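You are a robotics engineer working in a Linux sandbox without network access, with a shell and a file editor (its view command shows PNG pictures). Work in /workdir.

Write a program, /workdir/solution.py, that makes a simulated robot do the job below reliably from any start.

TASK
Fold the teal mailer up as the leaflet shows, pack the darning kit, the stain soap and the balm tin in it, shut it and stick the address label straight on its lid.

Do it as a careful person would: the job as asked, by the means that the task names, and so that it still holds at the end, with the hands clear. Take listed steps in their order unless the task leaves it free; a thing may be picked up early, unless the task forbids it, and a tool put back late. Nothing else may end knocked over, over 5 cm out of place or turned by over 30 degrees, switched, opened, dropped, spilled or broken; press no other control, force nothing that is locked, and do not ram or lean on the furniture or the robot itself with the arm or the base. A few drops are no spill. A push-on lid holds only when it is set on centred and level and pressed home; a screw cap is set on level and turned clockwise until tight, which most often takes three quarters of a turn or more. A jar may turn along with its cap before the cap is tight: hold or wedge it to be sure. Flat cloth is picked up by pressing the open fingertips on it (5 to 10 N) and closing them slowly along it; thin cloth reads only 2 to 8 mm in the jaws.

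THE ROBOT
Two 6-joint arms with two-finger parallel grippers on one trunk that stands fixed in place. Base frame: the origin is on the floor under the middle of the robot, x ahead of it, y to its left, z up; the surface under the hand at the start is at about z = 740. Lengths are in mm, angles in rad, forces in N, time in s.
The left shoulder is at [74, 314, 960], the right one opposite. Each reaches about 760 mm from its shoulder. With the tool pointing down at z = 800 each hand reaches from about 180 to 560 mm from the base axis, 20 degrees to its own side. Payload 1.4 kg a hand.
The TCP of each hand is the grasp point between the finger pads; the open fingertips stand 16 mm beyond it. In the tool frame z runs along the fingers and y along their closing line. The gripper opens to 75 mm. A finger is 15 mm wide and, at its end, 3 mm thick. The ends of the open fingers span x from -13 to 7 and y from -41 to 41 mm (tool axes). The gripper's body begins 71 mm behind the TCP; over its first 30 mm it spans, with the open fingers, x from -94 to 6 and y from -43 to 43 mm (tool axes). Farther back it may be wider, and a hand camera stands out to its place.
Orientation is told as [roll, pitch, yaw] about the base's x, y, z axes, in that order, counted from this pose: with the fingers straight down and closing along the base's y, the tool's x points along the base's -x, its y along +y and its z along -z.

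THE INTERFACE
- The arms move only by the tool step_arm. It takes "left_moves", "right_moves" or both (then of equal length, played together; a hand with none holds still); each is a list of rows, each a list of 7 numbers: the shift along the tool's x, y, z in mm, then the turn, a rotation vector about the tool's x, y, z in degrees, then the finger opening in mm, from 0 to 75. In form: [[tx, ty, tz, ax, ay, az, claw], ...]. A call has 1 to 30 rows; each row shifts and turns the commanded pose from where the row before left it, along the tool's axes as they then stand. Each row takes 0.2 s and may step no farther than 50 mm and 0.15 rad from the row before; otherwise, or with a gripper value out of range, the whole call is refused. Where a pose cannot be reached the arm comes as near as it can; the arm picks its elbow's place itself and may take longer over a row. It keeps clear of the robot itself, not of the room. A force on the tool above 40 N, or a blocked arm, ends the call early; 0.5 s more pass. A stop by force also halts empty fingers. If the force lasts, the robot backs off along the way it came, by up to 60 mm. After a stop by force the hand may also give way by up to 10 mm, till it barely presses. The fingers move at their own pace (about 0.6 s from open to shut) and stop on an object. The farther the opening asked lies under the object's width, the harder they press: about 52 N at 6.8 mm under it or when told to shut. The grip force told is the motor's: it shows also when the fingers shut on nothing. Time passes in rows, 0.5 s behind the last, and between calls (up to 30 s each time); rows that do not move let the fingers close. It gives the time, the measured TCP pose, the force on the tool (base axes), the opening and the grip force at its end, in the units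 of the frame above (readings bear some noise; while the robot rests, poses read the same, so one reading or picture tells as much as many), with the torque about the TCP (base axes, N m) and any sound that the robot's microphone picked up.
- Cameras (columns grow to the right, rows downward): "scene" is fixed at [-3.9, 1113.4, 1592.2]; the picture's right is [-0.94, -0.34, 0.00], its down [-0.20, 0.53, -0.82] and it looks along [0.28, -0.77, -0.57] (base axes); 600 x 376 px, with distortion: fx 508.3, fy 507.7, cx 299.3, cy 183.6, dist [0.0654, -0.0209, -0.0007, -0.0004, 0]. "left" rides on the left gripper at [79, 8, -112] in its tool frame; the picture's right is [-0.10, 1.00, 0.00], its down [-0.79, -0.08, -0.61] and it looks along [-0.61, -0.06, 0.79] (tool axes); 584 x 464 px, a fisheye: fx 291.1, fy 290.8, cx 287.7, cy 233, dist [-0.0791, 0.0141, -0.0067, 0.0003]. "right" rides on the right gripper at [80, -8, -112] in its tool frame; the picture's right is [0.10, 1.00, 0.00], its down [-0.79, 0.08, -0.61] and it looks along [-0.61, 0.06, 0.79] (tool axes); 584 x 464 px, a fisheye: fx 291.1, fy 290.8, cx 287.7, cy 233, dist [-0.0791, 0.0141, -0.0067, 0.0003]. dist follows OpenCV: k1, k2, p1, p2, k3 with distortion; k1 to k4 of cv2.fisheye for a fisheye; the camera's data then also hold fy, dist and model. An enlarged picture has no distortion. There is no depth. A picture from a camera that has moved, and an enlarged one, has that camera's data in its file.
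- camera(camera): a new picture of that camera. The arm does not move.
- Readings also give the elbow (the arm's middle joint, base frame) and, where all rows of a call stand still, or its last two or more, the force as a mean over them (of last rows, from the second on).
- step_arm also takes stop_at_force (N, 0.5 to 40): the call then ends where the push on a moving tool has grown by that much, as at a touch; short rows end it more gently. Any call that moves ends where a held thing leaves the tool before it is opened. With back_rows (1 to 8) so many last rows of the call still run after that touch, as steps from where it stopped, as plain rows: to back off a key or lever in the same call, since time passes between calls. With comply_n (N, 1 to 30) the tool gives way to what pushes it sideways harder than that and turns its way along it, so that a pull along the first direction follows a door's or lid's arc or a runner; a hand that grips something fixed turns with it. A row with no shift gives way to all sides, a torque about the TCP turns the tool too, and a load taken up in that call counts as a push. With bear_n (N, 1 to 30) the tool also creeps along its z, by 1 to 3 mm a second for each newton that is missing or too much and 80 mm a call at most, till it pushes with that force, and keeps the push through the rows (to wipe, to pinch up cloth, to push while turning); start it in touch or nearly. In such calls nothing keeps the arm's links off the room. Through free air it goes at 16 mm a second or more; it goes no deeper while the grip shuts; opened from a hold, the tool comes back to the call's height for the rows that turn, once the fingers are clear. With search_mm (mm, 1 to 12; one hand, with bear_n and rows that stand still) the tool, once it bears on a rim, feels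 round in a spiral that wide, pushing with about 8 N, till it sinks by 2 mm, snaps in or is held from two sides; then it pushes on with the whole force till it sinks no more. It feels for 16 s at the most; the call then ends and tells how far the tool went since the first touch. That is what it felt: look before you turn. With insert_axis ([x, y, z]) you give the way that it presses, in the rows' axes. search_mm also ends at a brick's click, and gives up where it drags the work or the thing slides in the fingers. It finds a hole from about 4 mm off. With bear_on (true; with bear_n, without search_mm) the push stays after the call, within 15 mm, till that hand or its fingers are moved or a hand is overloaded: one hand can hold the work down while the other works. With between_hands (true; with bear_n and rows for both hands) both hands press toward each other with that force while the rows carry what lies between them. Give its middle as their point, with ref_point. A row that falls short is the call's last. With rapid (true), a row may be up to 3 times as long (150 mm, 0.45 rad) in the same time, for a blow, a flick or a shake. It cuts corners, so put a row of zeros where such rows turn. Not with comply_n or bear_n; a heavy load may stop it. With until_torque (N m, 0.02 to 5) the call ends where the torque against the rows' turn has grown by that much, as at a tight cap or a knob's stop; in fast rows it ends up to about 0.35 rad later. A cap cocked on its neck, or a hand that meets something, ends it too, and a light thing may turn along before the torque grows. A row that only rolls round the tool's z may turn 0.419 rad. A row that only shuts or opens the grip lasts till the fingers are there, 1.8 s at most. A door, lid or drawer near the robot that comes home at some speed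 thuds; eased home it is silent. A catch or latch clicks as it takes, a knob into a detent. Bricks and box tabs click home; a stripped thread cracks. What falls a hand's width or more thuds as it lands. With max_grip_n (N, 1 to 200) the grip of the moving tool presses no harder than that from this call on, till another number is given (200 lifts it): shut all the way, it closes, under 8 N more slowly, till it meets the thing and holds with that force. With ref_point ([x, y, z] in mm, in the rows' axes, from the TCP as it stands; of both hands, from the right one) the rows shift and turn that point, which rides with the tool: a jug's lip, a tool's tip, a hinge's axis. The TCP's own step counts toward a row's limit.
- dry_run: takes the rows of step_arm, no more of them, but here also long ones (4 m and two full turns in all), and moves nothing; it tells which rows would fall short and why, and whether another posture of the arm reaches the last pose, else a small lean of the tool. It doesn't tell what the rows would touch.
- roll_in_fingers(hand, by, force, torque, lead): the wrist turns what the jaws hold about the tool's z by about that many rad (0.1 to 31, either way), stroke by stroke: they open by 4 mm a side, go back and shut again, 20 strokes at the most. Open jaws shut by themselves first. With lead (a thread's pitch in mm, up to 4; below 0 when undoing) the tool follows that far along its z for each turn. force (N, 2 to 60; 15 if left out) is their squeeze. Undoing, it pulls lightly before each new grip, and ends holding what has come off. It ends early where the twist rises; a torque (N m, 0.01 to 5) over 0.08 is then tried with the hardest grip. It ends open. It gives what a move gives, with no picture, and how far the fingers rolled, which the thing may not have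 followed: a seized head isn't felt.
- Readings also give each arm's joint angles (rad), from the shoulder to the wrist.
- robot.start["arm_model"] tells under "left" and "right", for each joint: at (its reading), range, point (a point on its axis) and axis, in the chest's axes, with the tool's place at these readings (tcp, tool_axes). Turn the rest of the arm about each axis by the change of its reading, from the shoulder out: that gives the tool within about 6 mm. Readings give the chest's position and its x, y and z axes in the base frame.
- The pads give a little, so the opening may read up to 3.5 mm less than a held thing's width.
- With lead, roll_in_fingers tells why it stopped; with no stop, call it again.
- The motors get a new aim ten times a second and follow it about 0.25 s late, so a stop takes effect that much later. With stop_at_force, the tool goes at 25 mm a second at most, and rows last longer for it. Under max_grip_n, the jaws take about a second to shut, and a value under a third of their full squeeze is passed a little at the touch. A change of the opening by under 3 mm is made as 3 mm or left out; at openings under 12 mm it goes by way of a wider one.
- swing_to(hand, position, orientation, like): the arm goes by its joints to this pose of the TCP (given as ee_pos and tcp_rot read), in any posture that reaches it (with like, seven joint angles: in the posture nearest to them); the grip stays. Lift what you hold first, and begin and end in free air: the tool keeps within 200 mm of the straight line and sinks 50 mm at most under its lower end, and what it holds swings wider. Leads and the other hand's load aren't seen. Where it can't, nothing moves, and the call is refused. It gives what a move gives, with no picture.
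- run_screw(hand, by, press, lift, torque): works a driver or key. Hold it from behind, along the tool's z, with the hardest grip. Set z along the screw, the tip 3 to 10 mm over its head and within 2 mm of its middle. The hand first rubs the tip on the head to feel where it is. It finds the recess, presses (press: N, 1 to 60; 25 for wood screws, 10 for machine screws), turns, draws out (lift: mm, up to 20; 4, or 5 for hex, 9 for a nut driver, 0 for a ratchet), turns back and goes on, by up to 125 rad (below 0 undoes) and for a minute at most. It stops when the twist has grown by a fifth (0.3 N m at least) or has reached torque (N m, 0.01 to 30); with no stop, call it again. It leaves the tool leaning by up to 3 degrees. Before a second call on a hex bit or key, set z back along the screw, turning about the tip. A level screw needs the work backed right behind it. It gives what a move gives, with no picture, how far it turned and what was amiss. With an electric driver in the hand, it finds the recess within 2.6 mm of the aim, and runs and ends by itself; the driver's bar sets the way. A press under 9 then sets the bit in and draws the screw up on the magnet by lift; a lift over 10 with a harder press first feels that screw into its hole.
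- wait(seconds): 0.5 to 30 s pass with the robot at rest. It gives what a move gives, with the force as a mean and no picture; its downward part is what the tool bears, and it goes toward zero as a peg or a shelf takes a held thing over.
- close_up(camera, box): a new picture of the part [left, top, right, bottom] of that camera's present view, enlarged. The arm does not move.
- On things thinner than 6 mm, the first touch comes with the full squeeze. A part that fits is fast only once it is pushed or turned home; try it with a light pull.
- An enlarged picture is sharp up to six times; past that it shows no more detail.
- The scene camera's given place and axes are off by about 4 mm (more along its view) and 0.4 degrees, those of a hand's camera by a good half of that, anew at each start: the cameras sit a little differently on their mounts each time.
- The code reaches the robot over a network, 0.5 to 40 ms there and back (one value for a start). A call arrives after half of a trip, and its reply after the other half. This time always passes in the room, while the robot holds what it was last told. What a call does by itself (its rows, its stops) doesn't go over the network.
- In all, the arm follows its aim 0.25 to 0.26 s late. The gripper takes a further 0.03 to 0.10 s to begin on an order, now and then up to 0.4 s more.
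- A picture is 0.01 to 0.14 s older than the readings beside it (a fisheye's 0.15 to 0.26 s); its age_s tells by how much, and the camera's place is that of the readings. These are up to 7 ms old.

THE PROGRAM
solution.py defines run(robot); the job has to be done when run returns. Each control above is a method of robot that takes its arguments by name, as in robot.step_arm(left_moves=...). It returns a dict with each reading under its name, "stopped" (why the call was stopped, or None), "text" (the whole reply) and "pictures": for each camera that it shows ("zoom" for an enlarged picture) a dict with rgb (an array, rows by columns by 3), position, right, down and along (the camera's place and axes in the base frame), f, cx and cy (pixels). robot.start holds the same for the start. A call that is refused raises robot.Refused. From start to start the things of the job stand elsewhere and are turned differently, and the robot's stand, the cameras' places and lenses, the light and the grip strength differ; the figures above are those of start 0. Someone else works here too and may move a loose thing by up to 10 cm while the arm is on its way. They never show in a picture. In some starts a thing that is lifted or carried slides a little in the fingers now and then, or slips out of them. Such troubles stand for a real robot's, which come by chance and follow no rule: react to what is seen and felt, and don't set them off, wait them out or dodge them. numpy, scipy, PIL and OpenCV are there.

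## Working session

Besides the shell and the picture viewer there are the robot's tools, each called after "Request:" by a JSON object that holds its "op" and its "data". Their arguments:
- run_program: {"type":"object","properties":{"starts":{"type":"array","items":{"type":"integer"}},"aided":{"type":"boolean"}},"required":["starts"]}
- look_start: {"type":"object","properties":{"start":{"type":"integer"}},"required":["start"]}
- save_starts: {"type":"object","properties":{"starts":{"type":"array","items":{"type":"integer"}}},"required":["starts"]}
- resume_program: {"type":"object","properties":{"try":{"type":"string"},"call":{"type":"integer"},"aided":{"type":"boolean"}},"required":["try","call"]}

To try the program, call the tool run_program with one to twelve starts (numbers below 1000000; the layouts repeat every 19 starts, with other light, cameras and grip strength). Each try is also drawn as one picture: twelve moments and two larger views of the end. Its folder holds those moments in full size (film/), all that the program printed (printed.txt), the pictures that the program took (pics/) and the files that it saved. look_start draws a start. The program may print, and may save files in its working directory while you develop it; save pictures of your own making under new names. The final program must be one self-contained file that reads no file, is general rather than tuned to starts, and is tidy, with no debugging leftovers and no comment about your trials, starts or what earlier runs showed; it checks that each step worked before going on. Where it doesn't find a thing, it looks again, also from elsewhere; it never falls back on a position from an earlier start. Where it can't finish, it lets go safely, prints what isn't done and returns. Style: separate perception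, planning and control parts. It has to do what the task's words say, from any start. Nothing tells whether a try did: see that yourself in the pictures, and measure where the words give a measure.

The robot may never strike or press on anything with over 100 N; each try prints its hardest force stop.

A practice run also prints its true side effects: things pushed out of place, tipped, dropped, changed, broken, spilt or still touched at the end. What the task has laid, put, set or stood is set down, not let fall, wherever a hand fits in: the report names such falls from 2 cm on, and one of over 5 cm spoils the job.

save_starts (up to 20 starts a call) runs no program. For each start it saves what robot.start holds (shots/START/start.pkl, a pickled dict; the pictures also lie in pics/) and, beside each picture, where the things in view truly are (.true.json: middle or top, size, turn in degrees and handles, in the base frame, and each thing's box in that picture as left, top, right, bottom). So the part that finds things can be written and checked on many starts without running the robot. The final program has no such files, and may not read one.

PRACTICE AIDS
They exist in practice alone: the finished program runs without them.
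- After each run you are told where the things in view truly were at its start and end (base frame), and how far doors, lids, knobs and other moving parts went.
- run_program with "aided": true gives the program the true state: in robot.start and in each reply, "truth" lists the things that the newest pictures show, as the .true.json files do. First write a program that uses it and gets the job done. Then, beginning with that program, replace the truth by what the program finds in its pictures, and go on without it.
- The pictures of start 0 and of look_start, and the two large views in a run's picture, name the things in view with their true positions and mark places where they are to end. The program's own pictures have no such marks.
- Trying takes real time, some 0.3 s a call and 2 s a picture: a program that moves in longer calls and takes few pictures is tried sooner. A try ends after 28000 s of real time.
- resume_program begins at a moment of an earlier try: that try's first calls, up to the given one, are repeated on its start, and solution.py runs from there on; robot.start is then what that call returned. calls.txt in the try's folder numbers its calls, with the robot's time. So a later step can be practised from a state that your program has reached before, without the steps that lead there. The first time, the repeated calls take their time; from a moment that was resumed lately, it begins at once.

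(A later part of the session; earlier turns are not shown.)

```bash
cd /workdir && cat src/folding.py && cat src/packing.py && cat src/survey.py
```

```text
import numpy as np
from worker import *


class Folder(Worker):
    """Folds the flat blank up into an open box. Each crease is taken far beyond square, since it springs back."""

    def drag_blank(self):
        arms = self.mover.arms
        for attempt in range(4):
            self.inspect('left', near=scoop_ways()[0], target=(80, 40, 0))
            here, goal = self.room.mailer.T, self.places['scoop']
            if attempt or not can_drag(here, goal):
                goal = place_for_scoop(arms, self.room.fixed(), here)
            good = STAGES['scoop'].room(arms, here, self.room.fixed()) > 4
            if np.allclose(here, goal, atol=0.01) or good and (attempt or np.hypot(*gap(here, goal)) < 20):
                return
            ways = drag_ways()
            self.approach({hand: ways[0] for hand in SIDE})
            self.mover.move({h: self.at(h, ways[1]) for h in SIDE}, rest=1)
            self.mover.move({h: self.at(h, ways[2:4]) for h in SIDE}, speed=40)
            self.mover.move({h: placed(goal, h, ways[4]) for h in SIDE}, speed=60, turn=15, rest=2)
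            self.mover.move({h: placed(goal, h, ways[5:]) for h in SIDE})
            self.expect(T=goal)
        raise Trouble('the blank cannot be drawn into reach')

    def scoop(self):
        """Gets a finger of the left hand under the lid's wing."""
        scoop, stop = scoop_ways(), backstop_ways()
        self.approach({'left': scoop[0], 'right': stop[0]})
        self.mover.move({'left': self.at('left', scoop[1]), 'right': self.at('right', stop[1])}, rest=1)
        self.mover.move({'left': self.at('left', scoop[2:4]), 'right': self.at('right', stop[2:4])}, speed=50, rest=2)
        for way in scoop[4:]:
            self.follow('left', way, speed=50)
        self.follow('right', stop[4:])

    def grip_lid(self):
        """Raises the lid with the back wall, and pinches it with the left hand."""
        loose = {'back': 10, 'lid': 4, 'left wing': 6}
        for attempt in range(5):
            start = max(self.fold('back') - 8, 10)
            if start > 10:
                self.reach('left', [raise_lid_way(start, 70), raise_lid_way(start)])
            else:
                self.scoop()
            pin = pin_base_ways()
            self.inspect('right', loose, pin[0], TIPPED, (60, 0, 0))
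            self.expect(T=levelled(self.room.mailer.T))
            self.reach('right', pin, speed=70, rest=1)
            self.follow('left', [raise_lid_way(a) for a in (10, 20, 35, 50, 65, 80) if a >= start] + [lid_way(78, 7, opening=30)])
            self.follow('left', lid_way(82, 8), rest=3)
            held = 1.2 < self.mover['left'].width < 4.5
            if not held:
                self.back_off('left', 50, 90)
            self.follow('right', [Way(push=NO_PUSH), pin[0]])
            self.expect({'back': 80 if held else 20, 'lid': 7 * held, 'left wing': 0})
            self.rest('right')
            if held:
                return
            self.inspect('left', loose | {'back': 25}, scoop_ways()[0], target=(80, 40, 0))
        raise Trouble('the lid cannot be raised')

    def crease_back_wall(self):
        """The left hand lays the lid over the base, and the right one presses the back wall down."""
        goal, right = self.places['back'], self.mover['right']
        over = (self.at('left', [lid_way(62, 4)])
                + placed(self.places['upright'] @ pose((8, 0, 0)), 'left', [lid_way(62, 4)])
                + placed(self.places['upright'], 'left', [lid_way(85, 8), lid_way(106, 8)])
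                + placed(goal, 'left', [lid_way(114, 8), lid_way(126, 9), lid_way(141, 9), Way(push=(0, 0, -3))]))
        self.mover.go('left', over, speed=60, turn=20, rest=2)
        self.expect({'back': 138, 'lid': 8}, goal)
        self.inspect('right', {'back': 4, 'lid': 5}, press_back_way(138, 50))
        mailer = self.room.mailer
        grip = inv(mailer.T @ panel_pose('lid', mailer.folds)) @ self.mover['left'].pose
        self.reach('right', [press_back_way(138, 50), press_back_way(138, 6)], rest=1)
        for angle, force in ((141, 8), (146, 16), (150, 22), (154, 24), (156, 27), (157, 30)):
            self.mover.move({'right': self.at('right', press_back_way(angle, force=force)),
                             'left': self.at('left', lid_way(angle, min(4, 155 - angle), grip, push=(0, 0, -2)))},
                            speed=50, rest=3)
            if force >= 24:
                self.mover.wait(12)
                if apply(right.pose, (0, 0, TIP))[2] < mailer.T[2, 3] + 18:
                    break
        self.follow('right', [press_back_way(146), press_back_way(138, 10), press_back_way(138, 50)])
        self.rest('right')
        self.follow('left', lid_way(125, 5, grip), speed=80, turn=25)
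        self.mover.go('left', placed(self.places['front'], 'left', lid_way(102, 2)), speed=80, turn=25)
        self.expect({'back': 100, 'lid': 0, 'left back ear': -44, 'right back ear': -44}, self.places['front'])

    def raise_front_wall(self):
        """The left hand rocks the mailer by its lid, so that the right one can pinch the front wall and bend it up."""
        goal = self.places['front']
        self.mover.go('left', placed(goal, 'left', [lid_way(92), lid_way(80, tilt=10), lid_way(74, tilt=26)]),
                      speed=80, turn=20, rest=2)
        self.expect({'back': 82, 'lid': -8}, goal @ rocked(22))
        for attempt in range(3):
            self.inspect('right', {'back': 10, 'lid': 10, 'left back ear': 12, 'right back ear': 12},
                         front_way(0, 28, 75, 90), TIPPED, (-30, 0, 20))
            tilt = np.degrees(np.arcsin(-self.room.mailer.T[2, 0]))
            self.reach('right', [front_way(0, 50 - tilt, 75, back) for back in (80, 0)], rest=1)
            if self.pinch('right', 1.2, 8):
                break
            self.back_off('right', 75, 80)
        else:
            raise Trouble('the front wall cannot be gripped')
        level, steps = levelled(self.room.mailer.T @ inv(rocked(tilt))), ((16, 40), (7, 65), (0, 88))
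        self.mover.move({'right': [placed(level @ rocked(t), 'right', front_way(a)) for t, a in steps] + [Way(push=(0, 0, -8))],
                         'left': placed(goal, 'left', [lid_way(88 - t / 2, tilt=t) for t, _ in steps] + [Way()])},
                        turn=25, rest=2)
        if self.mover['right'].width < 1.2:
            raise Trouble('the front wall has slipped')
        self.back_off('left', 50, 100)
        self.expect({'front': 88, 'back': 88, 'lid': 0}, level)
        self.rest('left')
        self.carry('right', front_way(90), 'left')

    def carry(self, hand, grip, stage, force=14.0):
        """Slides the mailer to its place for a stage, and holds it down there."""
        goal = self.places[stage]
        self.mover.go(hand, [Way(push=(0, 0, -2)), placed(goal, hand, Way(grip.T)), Way(push=(0, 0, -force))],
                      speed=60, turn=20, rest=2)
        self.expect(T=goal)

    def loose_walls(self, hand, spread):
        return {'front': 3, 'back': 5, 'lid': 5} | {f'{hand} {part}': s for part, s in spread.items()}

    def fold_ears(self, hand):
        self.inspect(hand, self.loose_walls(hand, {'back ear': 12}), ear_ways('front')[0][0], target=(0, SIDE[hand] * 50, 40))
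        for wall in ('front', 'back'):
            name, (approach, fold, away) = f'{hand} {wall} ear', ear_ways(wall)
            for attempt in range(3):
                self.reach(hand, approach, rest=1)
                self.follow(hand, fold, speed=70, rest=2)
                self.mover.wait(8)
                self.follow(hand, away, speed=100)
                self.expect({name: 82})
                self.inspect(hand, self.loose_walls(hand, {f'{wall} ear': 25}), away[-1], target=(0, SIDE[hand] * 50, 40))
                if self.fold(name) > 60:
                    break
            else:
                raise Trouble(f'the {name} does not stay folded')

    def raise_flap(self, hand):
        """The holding hand tips the mailer, so that this one gets under the side flap and breaks its crease."""
        holder, name = OTHER[hand], f'{hand} outer'
        under, (up, away) = under_flap_ways(hand), raise_flap_ways()
        for attempt in range(3):
            held = self.mover.state(holder)
            tipped = self.at(holder, Way(tipped_for(hand))).T @ inv(self.room.mailer.T) @ held.T
            self.reach(hand, under[:2])
            self.mover.go(holder, [Way(push=NO_PUSH), tipped], turn=15, rest=2)
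            self.follow(hand, under[2:], speed=80, rest=1)
            self.mover.go(holder, [held.T, held], turn=15, rest=1)
            self.follow(hand, up, speed=70, rest=2)
            self.follow(hand, away, speed=110)
            self.expect({name: 40})
            self.inspect(hand, self.loose_walls(hand, {'outer': 20, 'top': 4, 'inner': 4}), roll_ways()[0],
                         target=(0, SIDE[hand] * 60, 40))
            if self.fold(name) > 22:
                return
        raise Trouble(f'the {hand} side wall cannot be raised')

    def roll_wall(self, hand):
        """Rolls the flap over the ears and squeezes it into a double wall."""
        arm, self.mover.clicks = self.mover[hand], 0
        self.reach(hand, roll_ways(self.fold(f'{hand} outer') - 8), speed=70, rest=2)
        self.follow(hand, wall_way(32, 0, y=96.5), rest=3)
        for attempt in range(6):
            if arm.width < 10:
                break
            self.follow(hand, [Way(opening=min(arm.width + 7, 75)), wall_way(15, y=97.5)], rest=1)
            self.pinch(hand, 0, 10)
        if not 6 < arm.width < 10:
            raise Trouble(f'the {hand} wall does not close')
        self.mover.wait(4)
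        self.expect(side_done(hand))

    def lock_wall(self, hand):
        """Slides the inner wall down under a light grip and presses on its top, till both its tabs have clicked in."""
        arm, T = self.mover[hand], self.room.mailer.T
        T = T @ pose((0, apply(inv(T) @ arm.pose, (0, 0, 10))[1] - SIDE[hand] * 99.5, 0))
        for attempt in range(4):
            for stroke in range(2):
                if self.mover.clicks < 2:
                    self.mover.go(hand, placed(T, hand, [Way(opening=20, push=NO_PUSH), wall_way(30)]), rest=1, max_grip_n=10)
                    self.mover.go(hand, Way(opening=0), rest=9)
                    self.mover.go(hand, placed(T, hand, wall_way(18, push=(0, 0, -15))), speed=30, rest=2)
            self.mover.go(hand, [Way(arm.pose, push=NO_PUSH), Way(opening=30)], rest=1, max_grip_n=200)
            self.mover.go(hand, placed(T, hand, [wall_way(92), wall_top_way(90), wall_top_way(79)]), rest=1)
            for force in (3, 10, 20):
                self.mover.go(hand, placed(T, hand, wall_top_way(70, force)), speed=40, rest=2)
            self.mover.go(hand, placed(T, hand, [Way(push=NO_PUSH), wall_top_way(100)]))
            if self.mover.clicks >= 2 or attempt == 3:
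                break
            self.mover.go(hand, placed(T, hand, [wall_way(92, 36), wall_way(30)]))
        if not self.mover.clicks:
            raise Trouble(f'the tabs of the {hand} wall do not click in')

    def hold_wall(self):
        """The left hand takes the box by its left wall."""
        for attempt in range(3):
            self.inspect('left', {'back': 3, 'lid': 5}, wall_hold_way(100))
            self.approach({'left': wall_hold_way(100, 40)})
            self.follow('left', wall_hold_way(), rest=1)
            if self.pinch('left', 6, 11):
                return
            self.follow('left', [Way(opening=40), wall_hold_way(100)])
        raise Trouble('the left wall cannot be gripped')

    def change_hands(self):
        self.hold_wall()
        self.back_off('right', 40, 80)
        self.rest('right')
        self.carry('left', wall_hold_way(), 'right')
import numpy as np
from survey import *
from folding import *

ANY_LEAN = (20, 0, 35, 48, -15)


class Packer(Surveyor, Folder):
    """Handles the three items, with the left hand."""

    def obstacles(self, name):
        flat = self.fold('back') < 20
        return self.room.fixed() + self.room.loose(name) + ([] if flat else self.room.mailer.blocks())

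    def grip_for(self, name, leans):
        return best_grip(self.mover.arms, name, self.room.items[name], leans, self.obstacles(name))

    def look_at_item(self, name, view=None):
        """Updates an item's pose from the given view, else from above it, else by a search; gives how far off it was."""
        before = self.room.items[name]
        T, misfit = (None, np.inf) if view is None else fit_solid([view], name, before)
        if misfit > 3:
            T, misfit = fit_solid([self.view_from('left', before[:3, 3], (260, 360), (50, 90))], name, before)
        T = T if misfit < 4 else self.search('left', name)
        turn = 0 if name == 'balm tin' else wrap(heading(T) - heading(before), 180)
        self.room.items[name] = pose(T[:3, 3], rot(EZ, heading(before) + turn))
        return np.hypot(*gap(before, self.room.items[name]))

    def holds(self, name):
        return -7 < self.mover['left'].width - ITEMS[name][1] < 5

    def take(self, name, leans):
        """Picks an item up; gives the hand's lean, or None where none of the leans will do."""
        wide = ITEMS[name][1] + 22
        for attempt in range(6):
            grip = self.grip_for(name, leans)
            if grip is None:
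                return None
            lean, yaw = grip
            self.travel('left', self.room.items[name] @ item_way(lean, 65, yaw=yaw).T, wide, rest=2)
            above = self.mover['left'].aim
            if self.look_at_item(name, self.eyes.take('left')) > 12 or self.mover['left'].aim is not above:
                continue
            down = placed(self.room.items[name], 'left', [item_way(lean, z, yaw=yaw) for z in (30, 0)])
            self.mover.go('left', down, speed=80, rest=1)
            self.mover.go('left', Way(opening=0), rest=6, max_grip_n=14)
            self.mover.go('left', [down[0], above], speed=80, rest=1)
            if self.holds(name):
                del self.room.items[name]
                return lean
            self.mover.go('left', [down[1], Way(opening=wide), above], speed=80)
        raise Trouble(f'the {name} cannot be picked up')

    def put(self, name, lean, T, height, via=None):
        """Carries the held item to T and sets it down, leaving the jaws round it; tells whether it got there."""
        above = T @ item_way(lean, height).T
        self.travel('left', above if via is None else shifted(above, via), margin=20)
        self.mover.go('left', above, rest=2)
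        if not self.holds(name):
            self.mover.go('left', Way(opening=60))
            self.room.items[name] = self.search('left', name)
            return False
        self.mover.go('left', placed(T, 'left', [item_way(lean, 20), item_way(lean, -2)]), speed=60, rest=2)
        self.mover.go('left', Way(opening=ITEMS[name][1] + 7), rest=2)
        self.room.items[name] = T
        return True

    def rake(self, name):
        """Draws an item that lies too far off nearer."""
        T, arms = self.room.items[name], self.mover.arms
        out = (T[:3, 3] - arms['left'].chain.point[0]) * (1, 1, 0)
        options = []
        for turn, size in ((0, ITEMS[name][0]), (90, ITEMS[name][1]), (180, ITEMS[name][0]), (270, ITEMS[name][1])):
            frame = T @ pose(R=rot(EZ, turn))
            if frame[:3, 0] @ unit(out) > 0.5:
                options += [placed(frame, 'left', rake_ways(size / 2, lean)) for lean in (36, 44, 52)]
        blocks = self.room.fixed()
        ways = max(options, key=lambda ways: min(room_for(arms, 'left', ways, blocks), 12))
        if np.linalg.norm(out) < 400 or room_for(arms, 'left', ways, blocks) < 0:
            raise Trouble(f'the {name} is out of reach')
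        self.travel('left', ways[0].T, ways[0].opening)
        self.mover.go('left', ways[1:], speed=60)
        self.room.items[name] = shifted(T, ways[2].T[:3, 3] - ways[1].T[:3, 3])
        self.look_at_item(name)

    def park(self, name, busy):
        """Lays an item on a free spot, clear of the busy balls, from where it is easy to pack."""
        for attempt in range(5):
            lean = self.take(name, ANY_LEAN)
            if lean is None:
                self.rake(name)
                continue
            spot = parking_spot(self.mover.arms, self.room, name, lean, busy)
            if self.put(name, lean, spot, 40):
                self.mover.go('left', placed(spot, 'left', [Way(opening=ITEMS[name][1] + 18), item_way(lean, 60)]))
                return
        raise Trouble(f'the {name} cannot be moved aside')

    def make_room(self):
        """Plans where the mailer lies for each stage, and moves the items that would be in the way or hard to pack."""
        self.places, busy = plan_places(self.mover.arms, self.room)
        for name in sorted(ITEMS, key=lambda name: self.grip_for(name, ANY_LEAN) is None):
            if self.room.distance(name, busy) < 12 or self.grip_for(name, PACKING[name][2]) is None:
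                self.park(name, busy)
        self.mover.go('left', Way(), max_grip_n=200)

    def pack_item(self, name):
        spot, end, leans = PACKING[name]
        for attempt in range(5):
            lean = self.take(name, leans)
            if lean is None:
                self.park(name, STAGES['pack'].balls(self.mover.arms, self.room.mailer.T))
                continue
            self.inspect('left', {'lid': 4}, Way(pose((0, 120, 0)) @ item_way(lean, 90).T))
            box = self.room.mailer.T
            if self.put(name, lean, box @ pose((*spot, CARD)), 85, box[:3, 1] * (170 - spot[1])):
                slide = end[1] - spot[1]
                inward = np.clip(slide * 0.55, -11, 11)
                ways = [Way(pose((*end, CARD)) @ item_way(lean, abs(inward) / 2, inward=inward).T)] * bool(slide)
                self.follow('left', ways + [Way(pose((*end, CARD)) @ item_way(lean, 30, inward=inward).T),
                                            Way(pose((*spot, CARD)) @ item_way(lean, 90).T)], speed=40)
                self.room.items[name] = box @ pose((*end, CARD))
                return
        raise Trouble(f'the {name} cannot be packed')

    def pack(self):
        self.rest('right')
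        self.carry('left', wall_hold_way(), 'pack', 2)
        self.follow('left', [Way(push=NO_PUSH), Way(opening=40)])
        self.mover.go('left', shifted(self.mover['left'].aim, (0, 0, 70)))
        for name in PACKING:
            self.pack_item(name)
        self.mover.go('left', Way(), max_grip_n=200)
import numpy as np
from worker import *


class Surveyor(Worker):
    """Finds the things on the table, and how the hands and cameras truly stand."""

    def find_blank(self):
        views = self.eyes.first_views()
        for attempt in range(3):
            T = rough_blank(views)
            if T is not None:
                return T
            for hand, s in SIDE.items():
                lifted = shifted(self.mover[hand].aim, (0, 0, 20))
                self.mover.go(hand, [lifted, pose((300, s * (330 - 140 * attempt), lifted[2, 3]), DOWN)], rest=2)
            views = [self.eyes.take(name) for name in ('scene', *SIDE)]
        raise Trouble('the flat mailer is not to be seen')

    def sight_blank(self, view, sightings):
        spread = (25, 25, 15, 3, 3, 4) if view.name in SIDE else (20, 20, 8, 1, 1, 3)
        fit = fit_mailer([view], self.room.mailer, spread, {})
        if fit.support > 0.8 and fit.hits.sum() > 90:
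            sightings.append(Sighting(view, fit))

    def calibrate(self):
        """Looks at the flat blank from many sides; gives the views that agree with each other."""
        room, eyes = self.room, self.eyes
        for attempt in range(3):
            sightings = []
            for hand in SIDE:
                self.rest(OTHER[hand])
                self.mover.go(hand, Way(opening=0))
                middle = apply(room.mailer.T, (60, 0, 0))
                points = vantage_points(self.router(hand), middle, (270, 420), (35, 90), 900, attempt)
                for q in most_varied([q for q, _ in points], 10):
                    self.travel(hand, q, rest=2)
                    self.sight_blank(eyes.take(hand), sightings)
            self.rest('right')
            view = eyes.close_up(apply(room.mailer.T, (90, 0, 0)), 330)
            if view is not None:
                self.sight_blank(view, sightings)
            blank, misfits = eyes.calibrate(sightings, room.mailer.T)
            room.mailer = Mailer(blank)
            good = [s.view for s, m in zip(sightings, misfits) if m < 2.5]
            if all(sum(v.name == hand for v in good) >= 7 for hand in SIDE):
                return good
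        raise Trouble('the cameras cannot be matched with the arms')

    def search(self, hand, name, views=()):
        """Finds an item or the label: in the given views, or else in new ones from all over that side of the table."""
        for spot in [None] * bool(views) + [(430, 350), (300, 480), (580, 400), (420, 560), (400, 100), (400, -150)]:
            if spot is not None:
                views = [self.view_from(hand, vec(spot[0], SIDE[hand] * spot[1], TABLE), (330, 420), (55, 90))]
            T = rough_label(views) if name == 'label' else rough_item(views, name)
            if T is not None:
                T, misfit = fit_solid([self.view_from(hand, T[:3, 3], (240, 360), (55, 90))], name, T, 60)
                if misfit < 4:
                    return T
        raise Trouble(f'the {name} is not to be seen')

    def survey(self):
        room = self.room
        room.mailer = Mailer(self.find_blank())
        room.far = apply(room.mailer.T, (316, 0, 0))[0] + 30
        views = self.calibrate()
        self.eyes.learn_table(views, room.mailer.T)
        room.table = bare_table(views)
        room.near, room.far = room.mailer.T[0, 3] - 120, leaflet_foot(room.table, room.mailer.T)
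        room.label = self.search('right', 'label', views)
        room.feeder = room.label @ pose((FEEDER_BEHIND_LABEL, 0, -FEEDER[2]))
        for name in ITEMS:
            room.items[name] = self.search('left', name, views)
```

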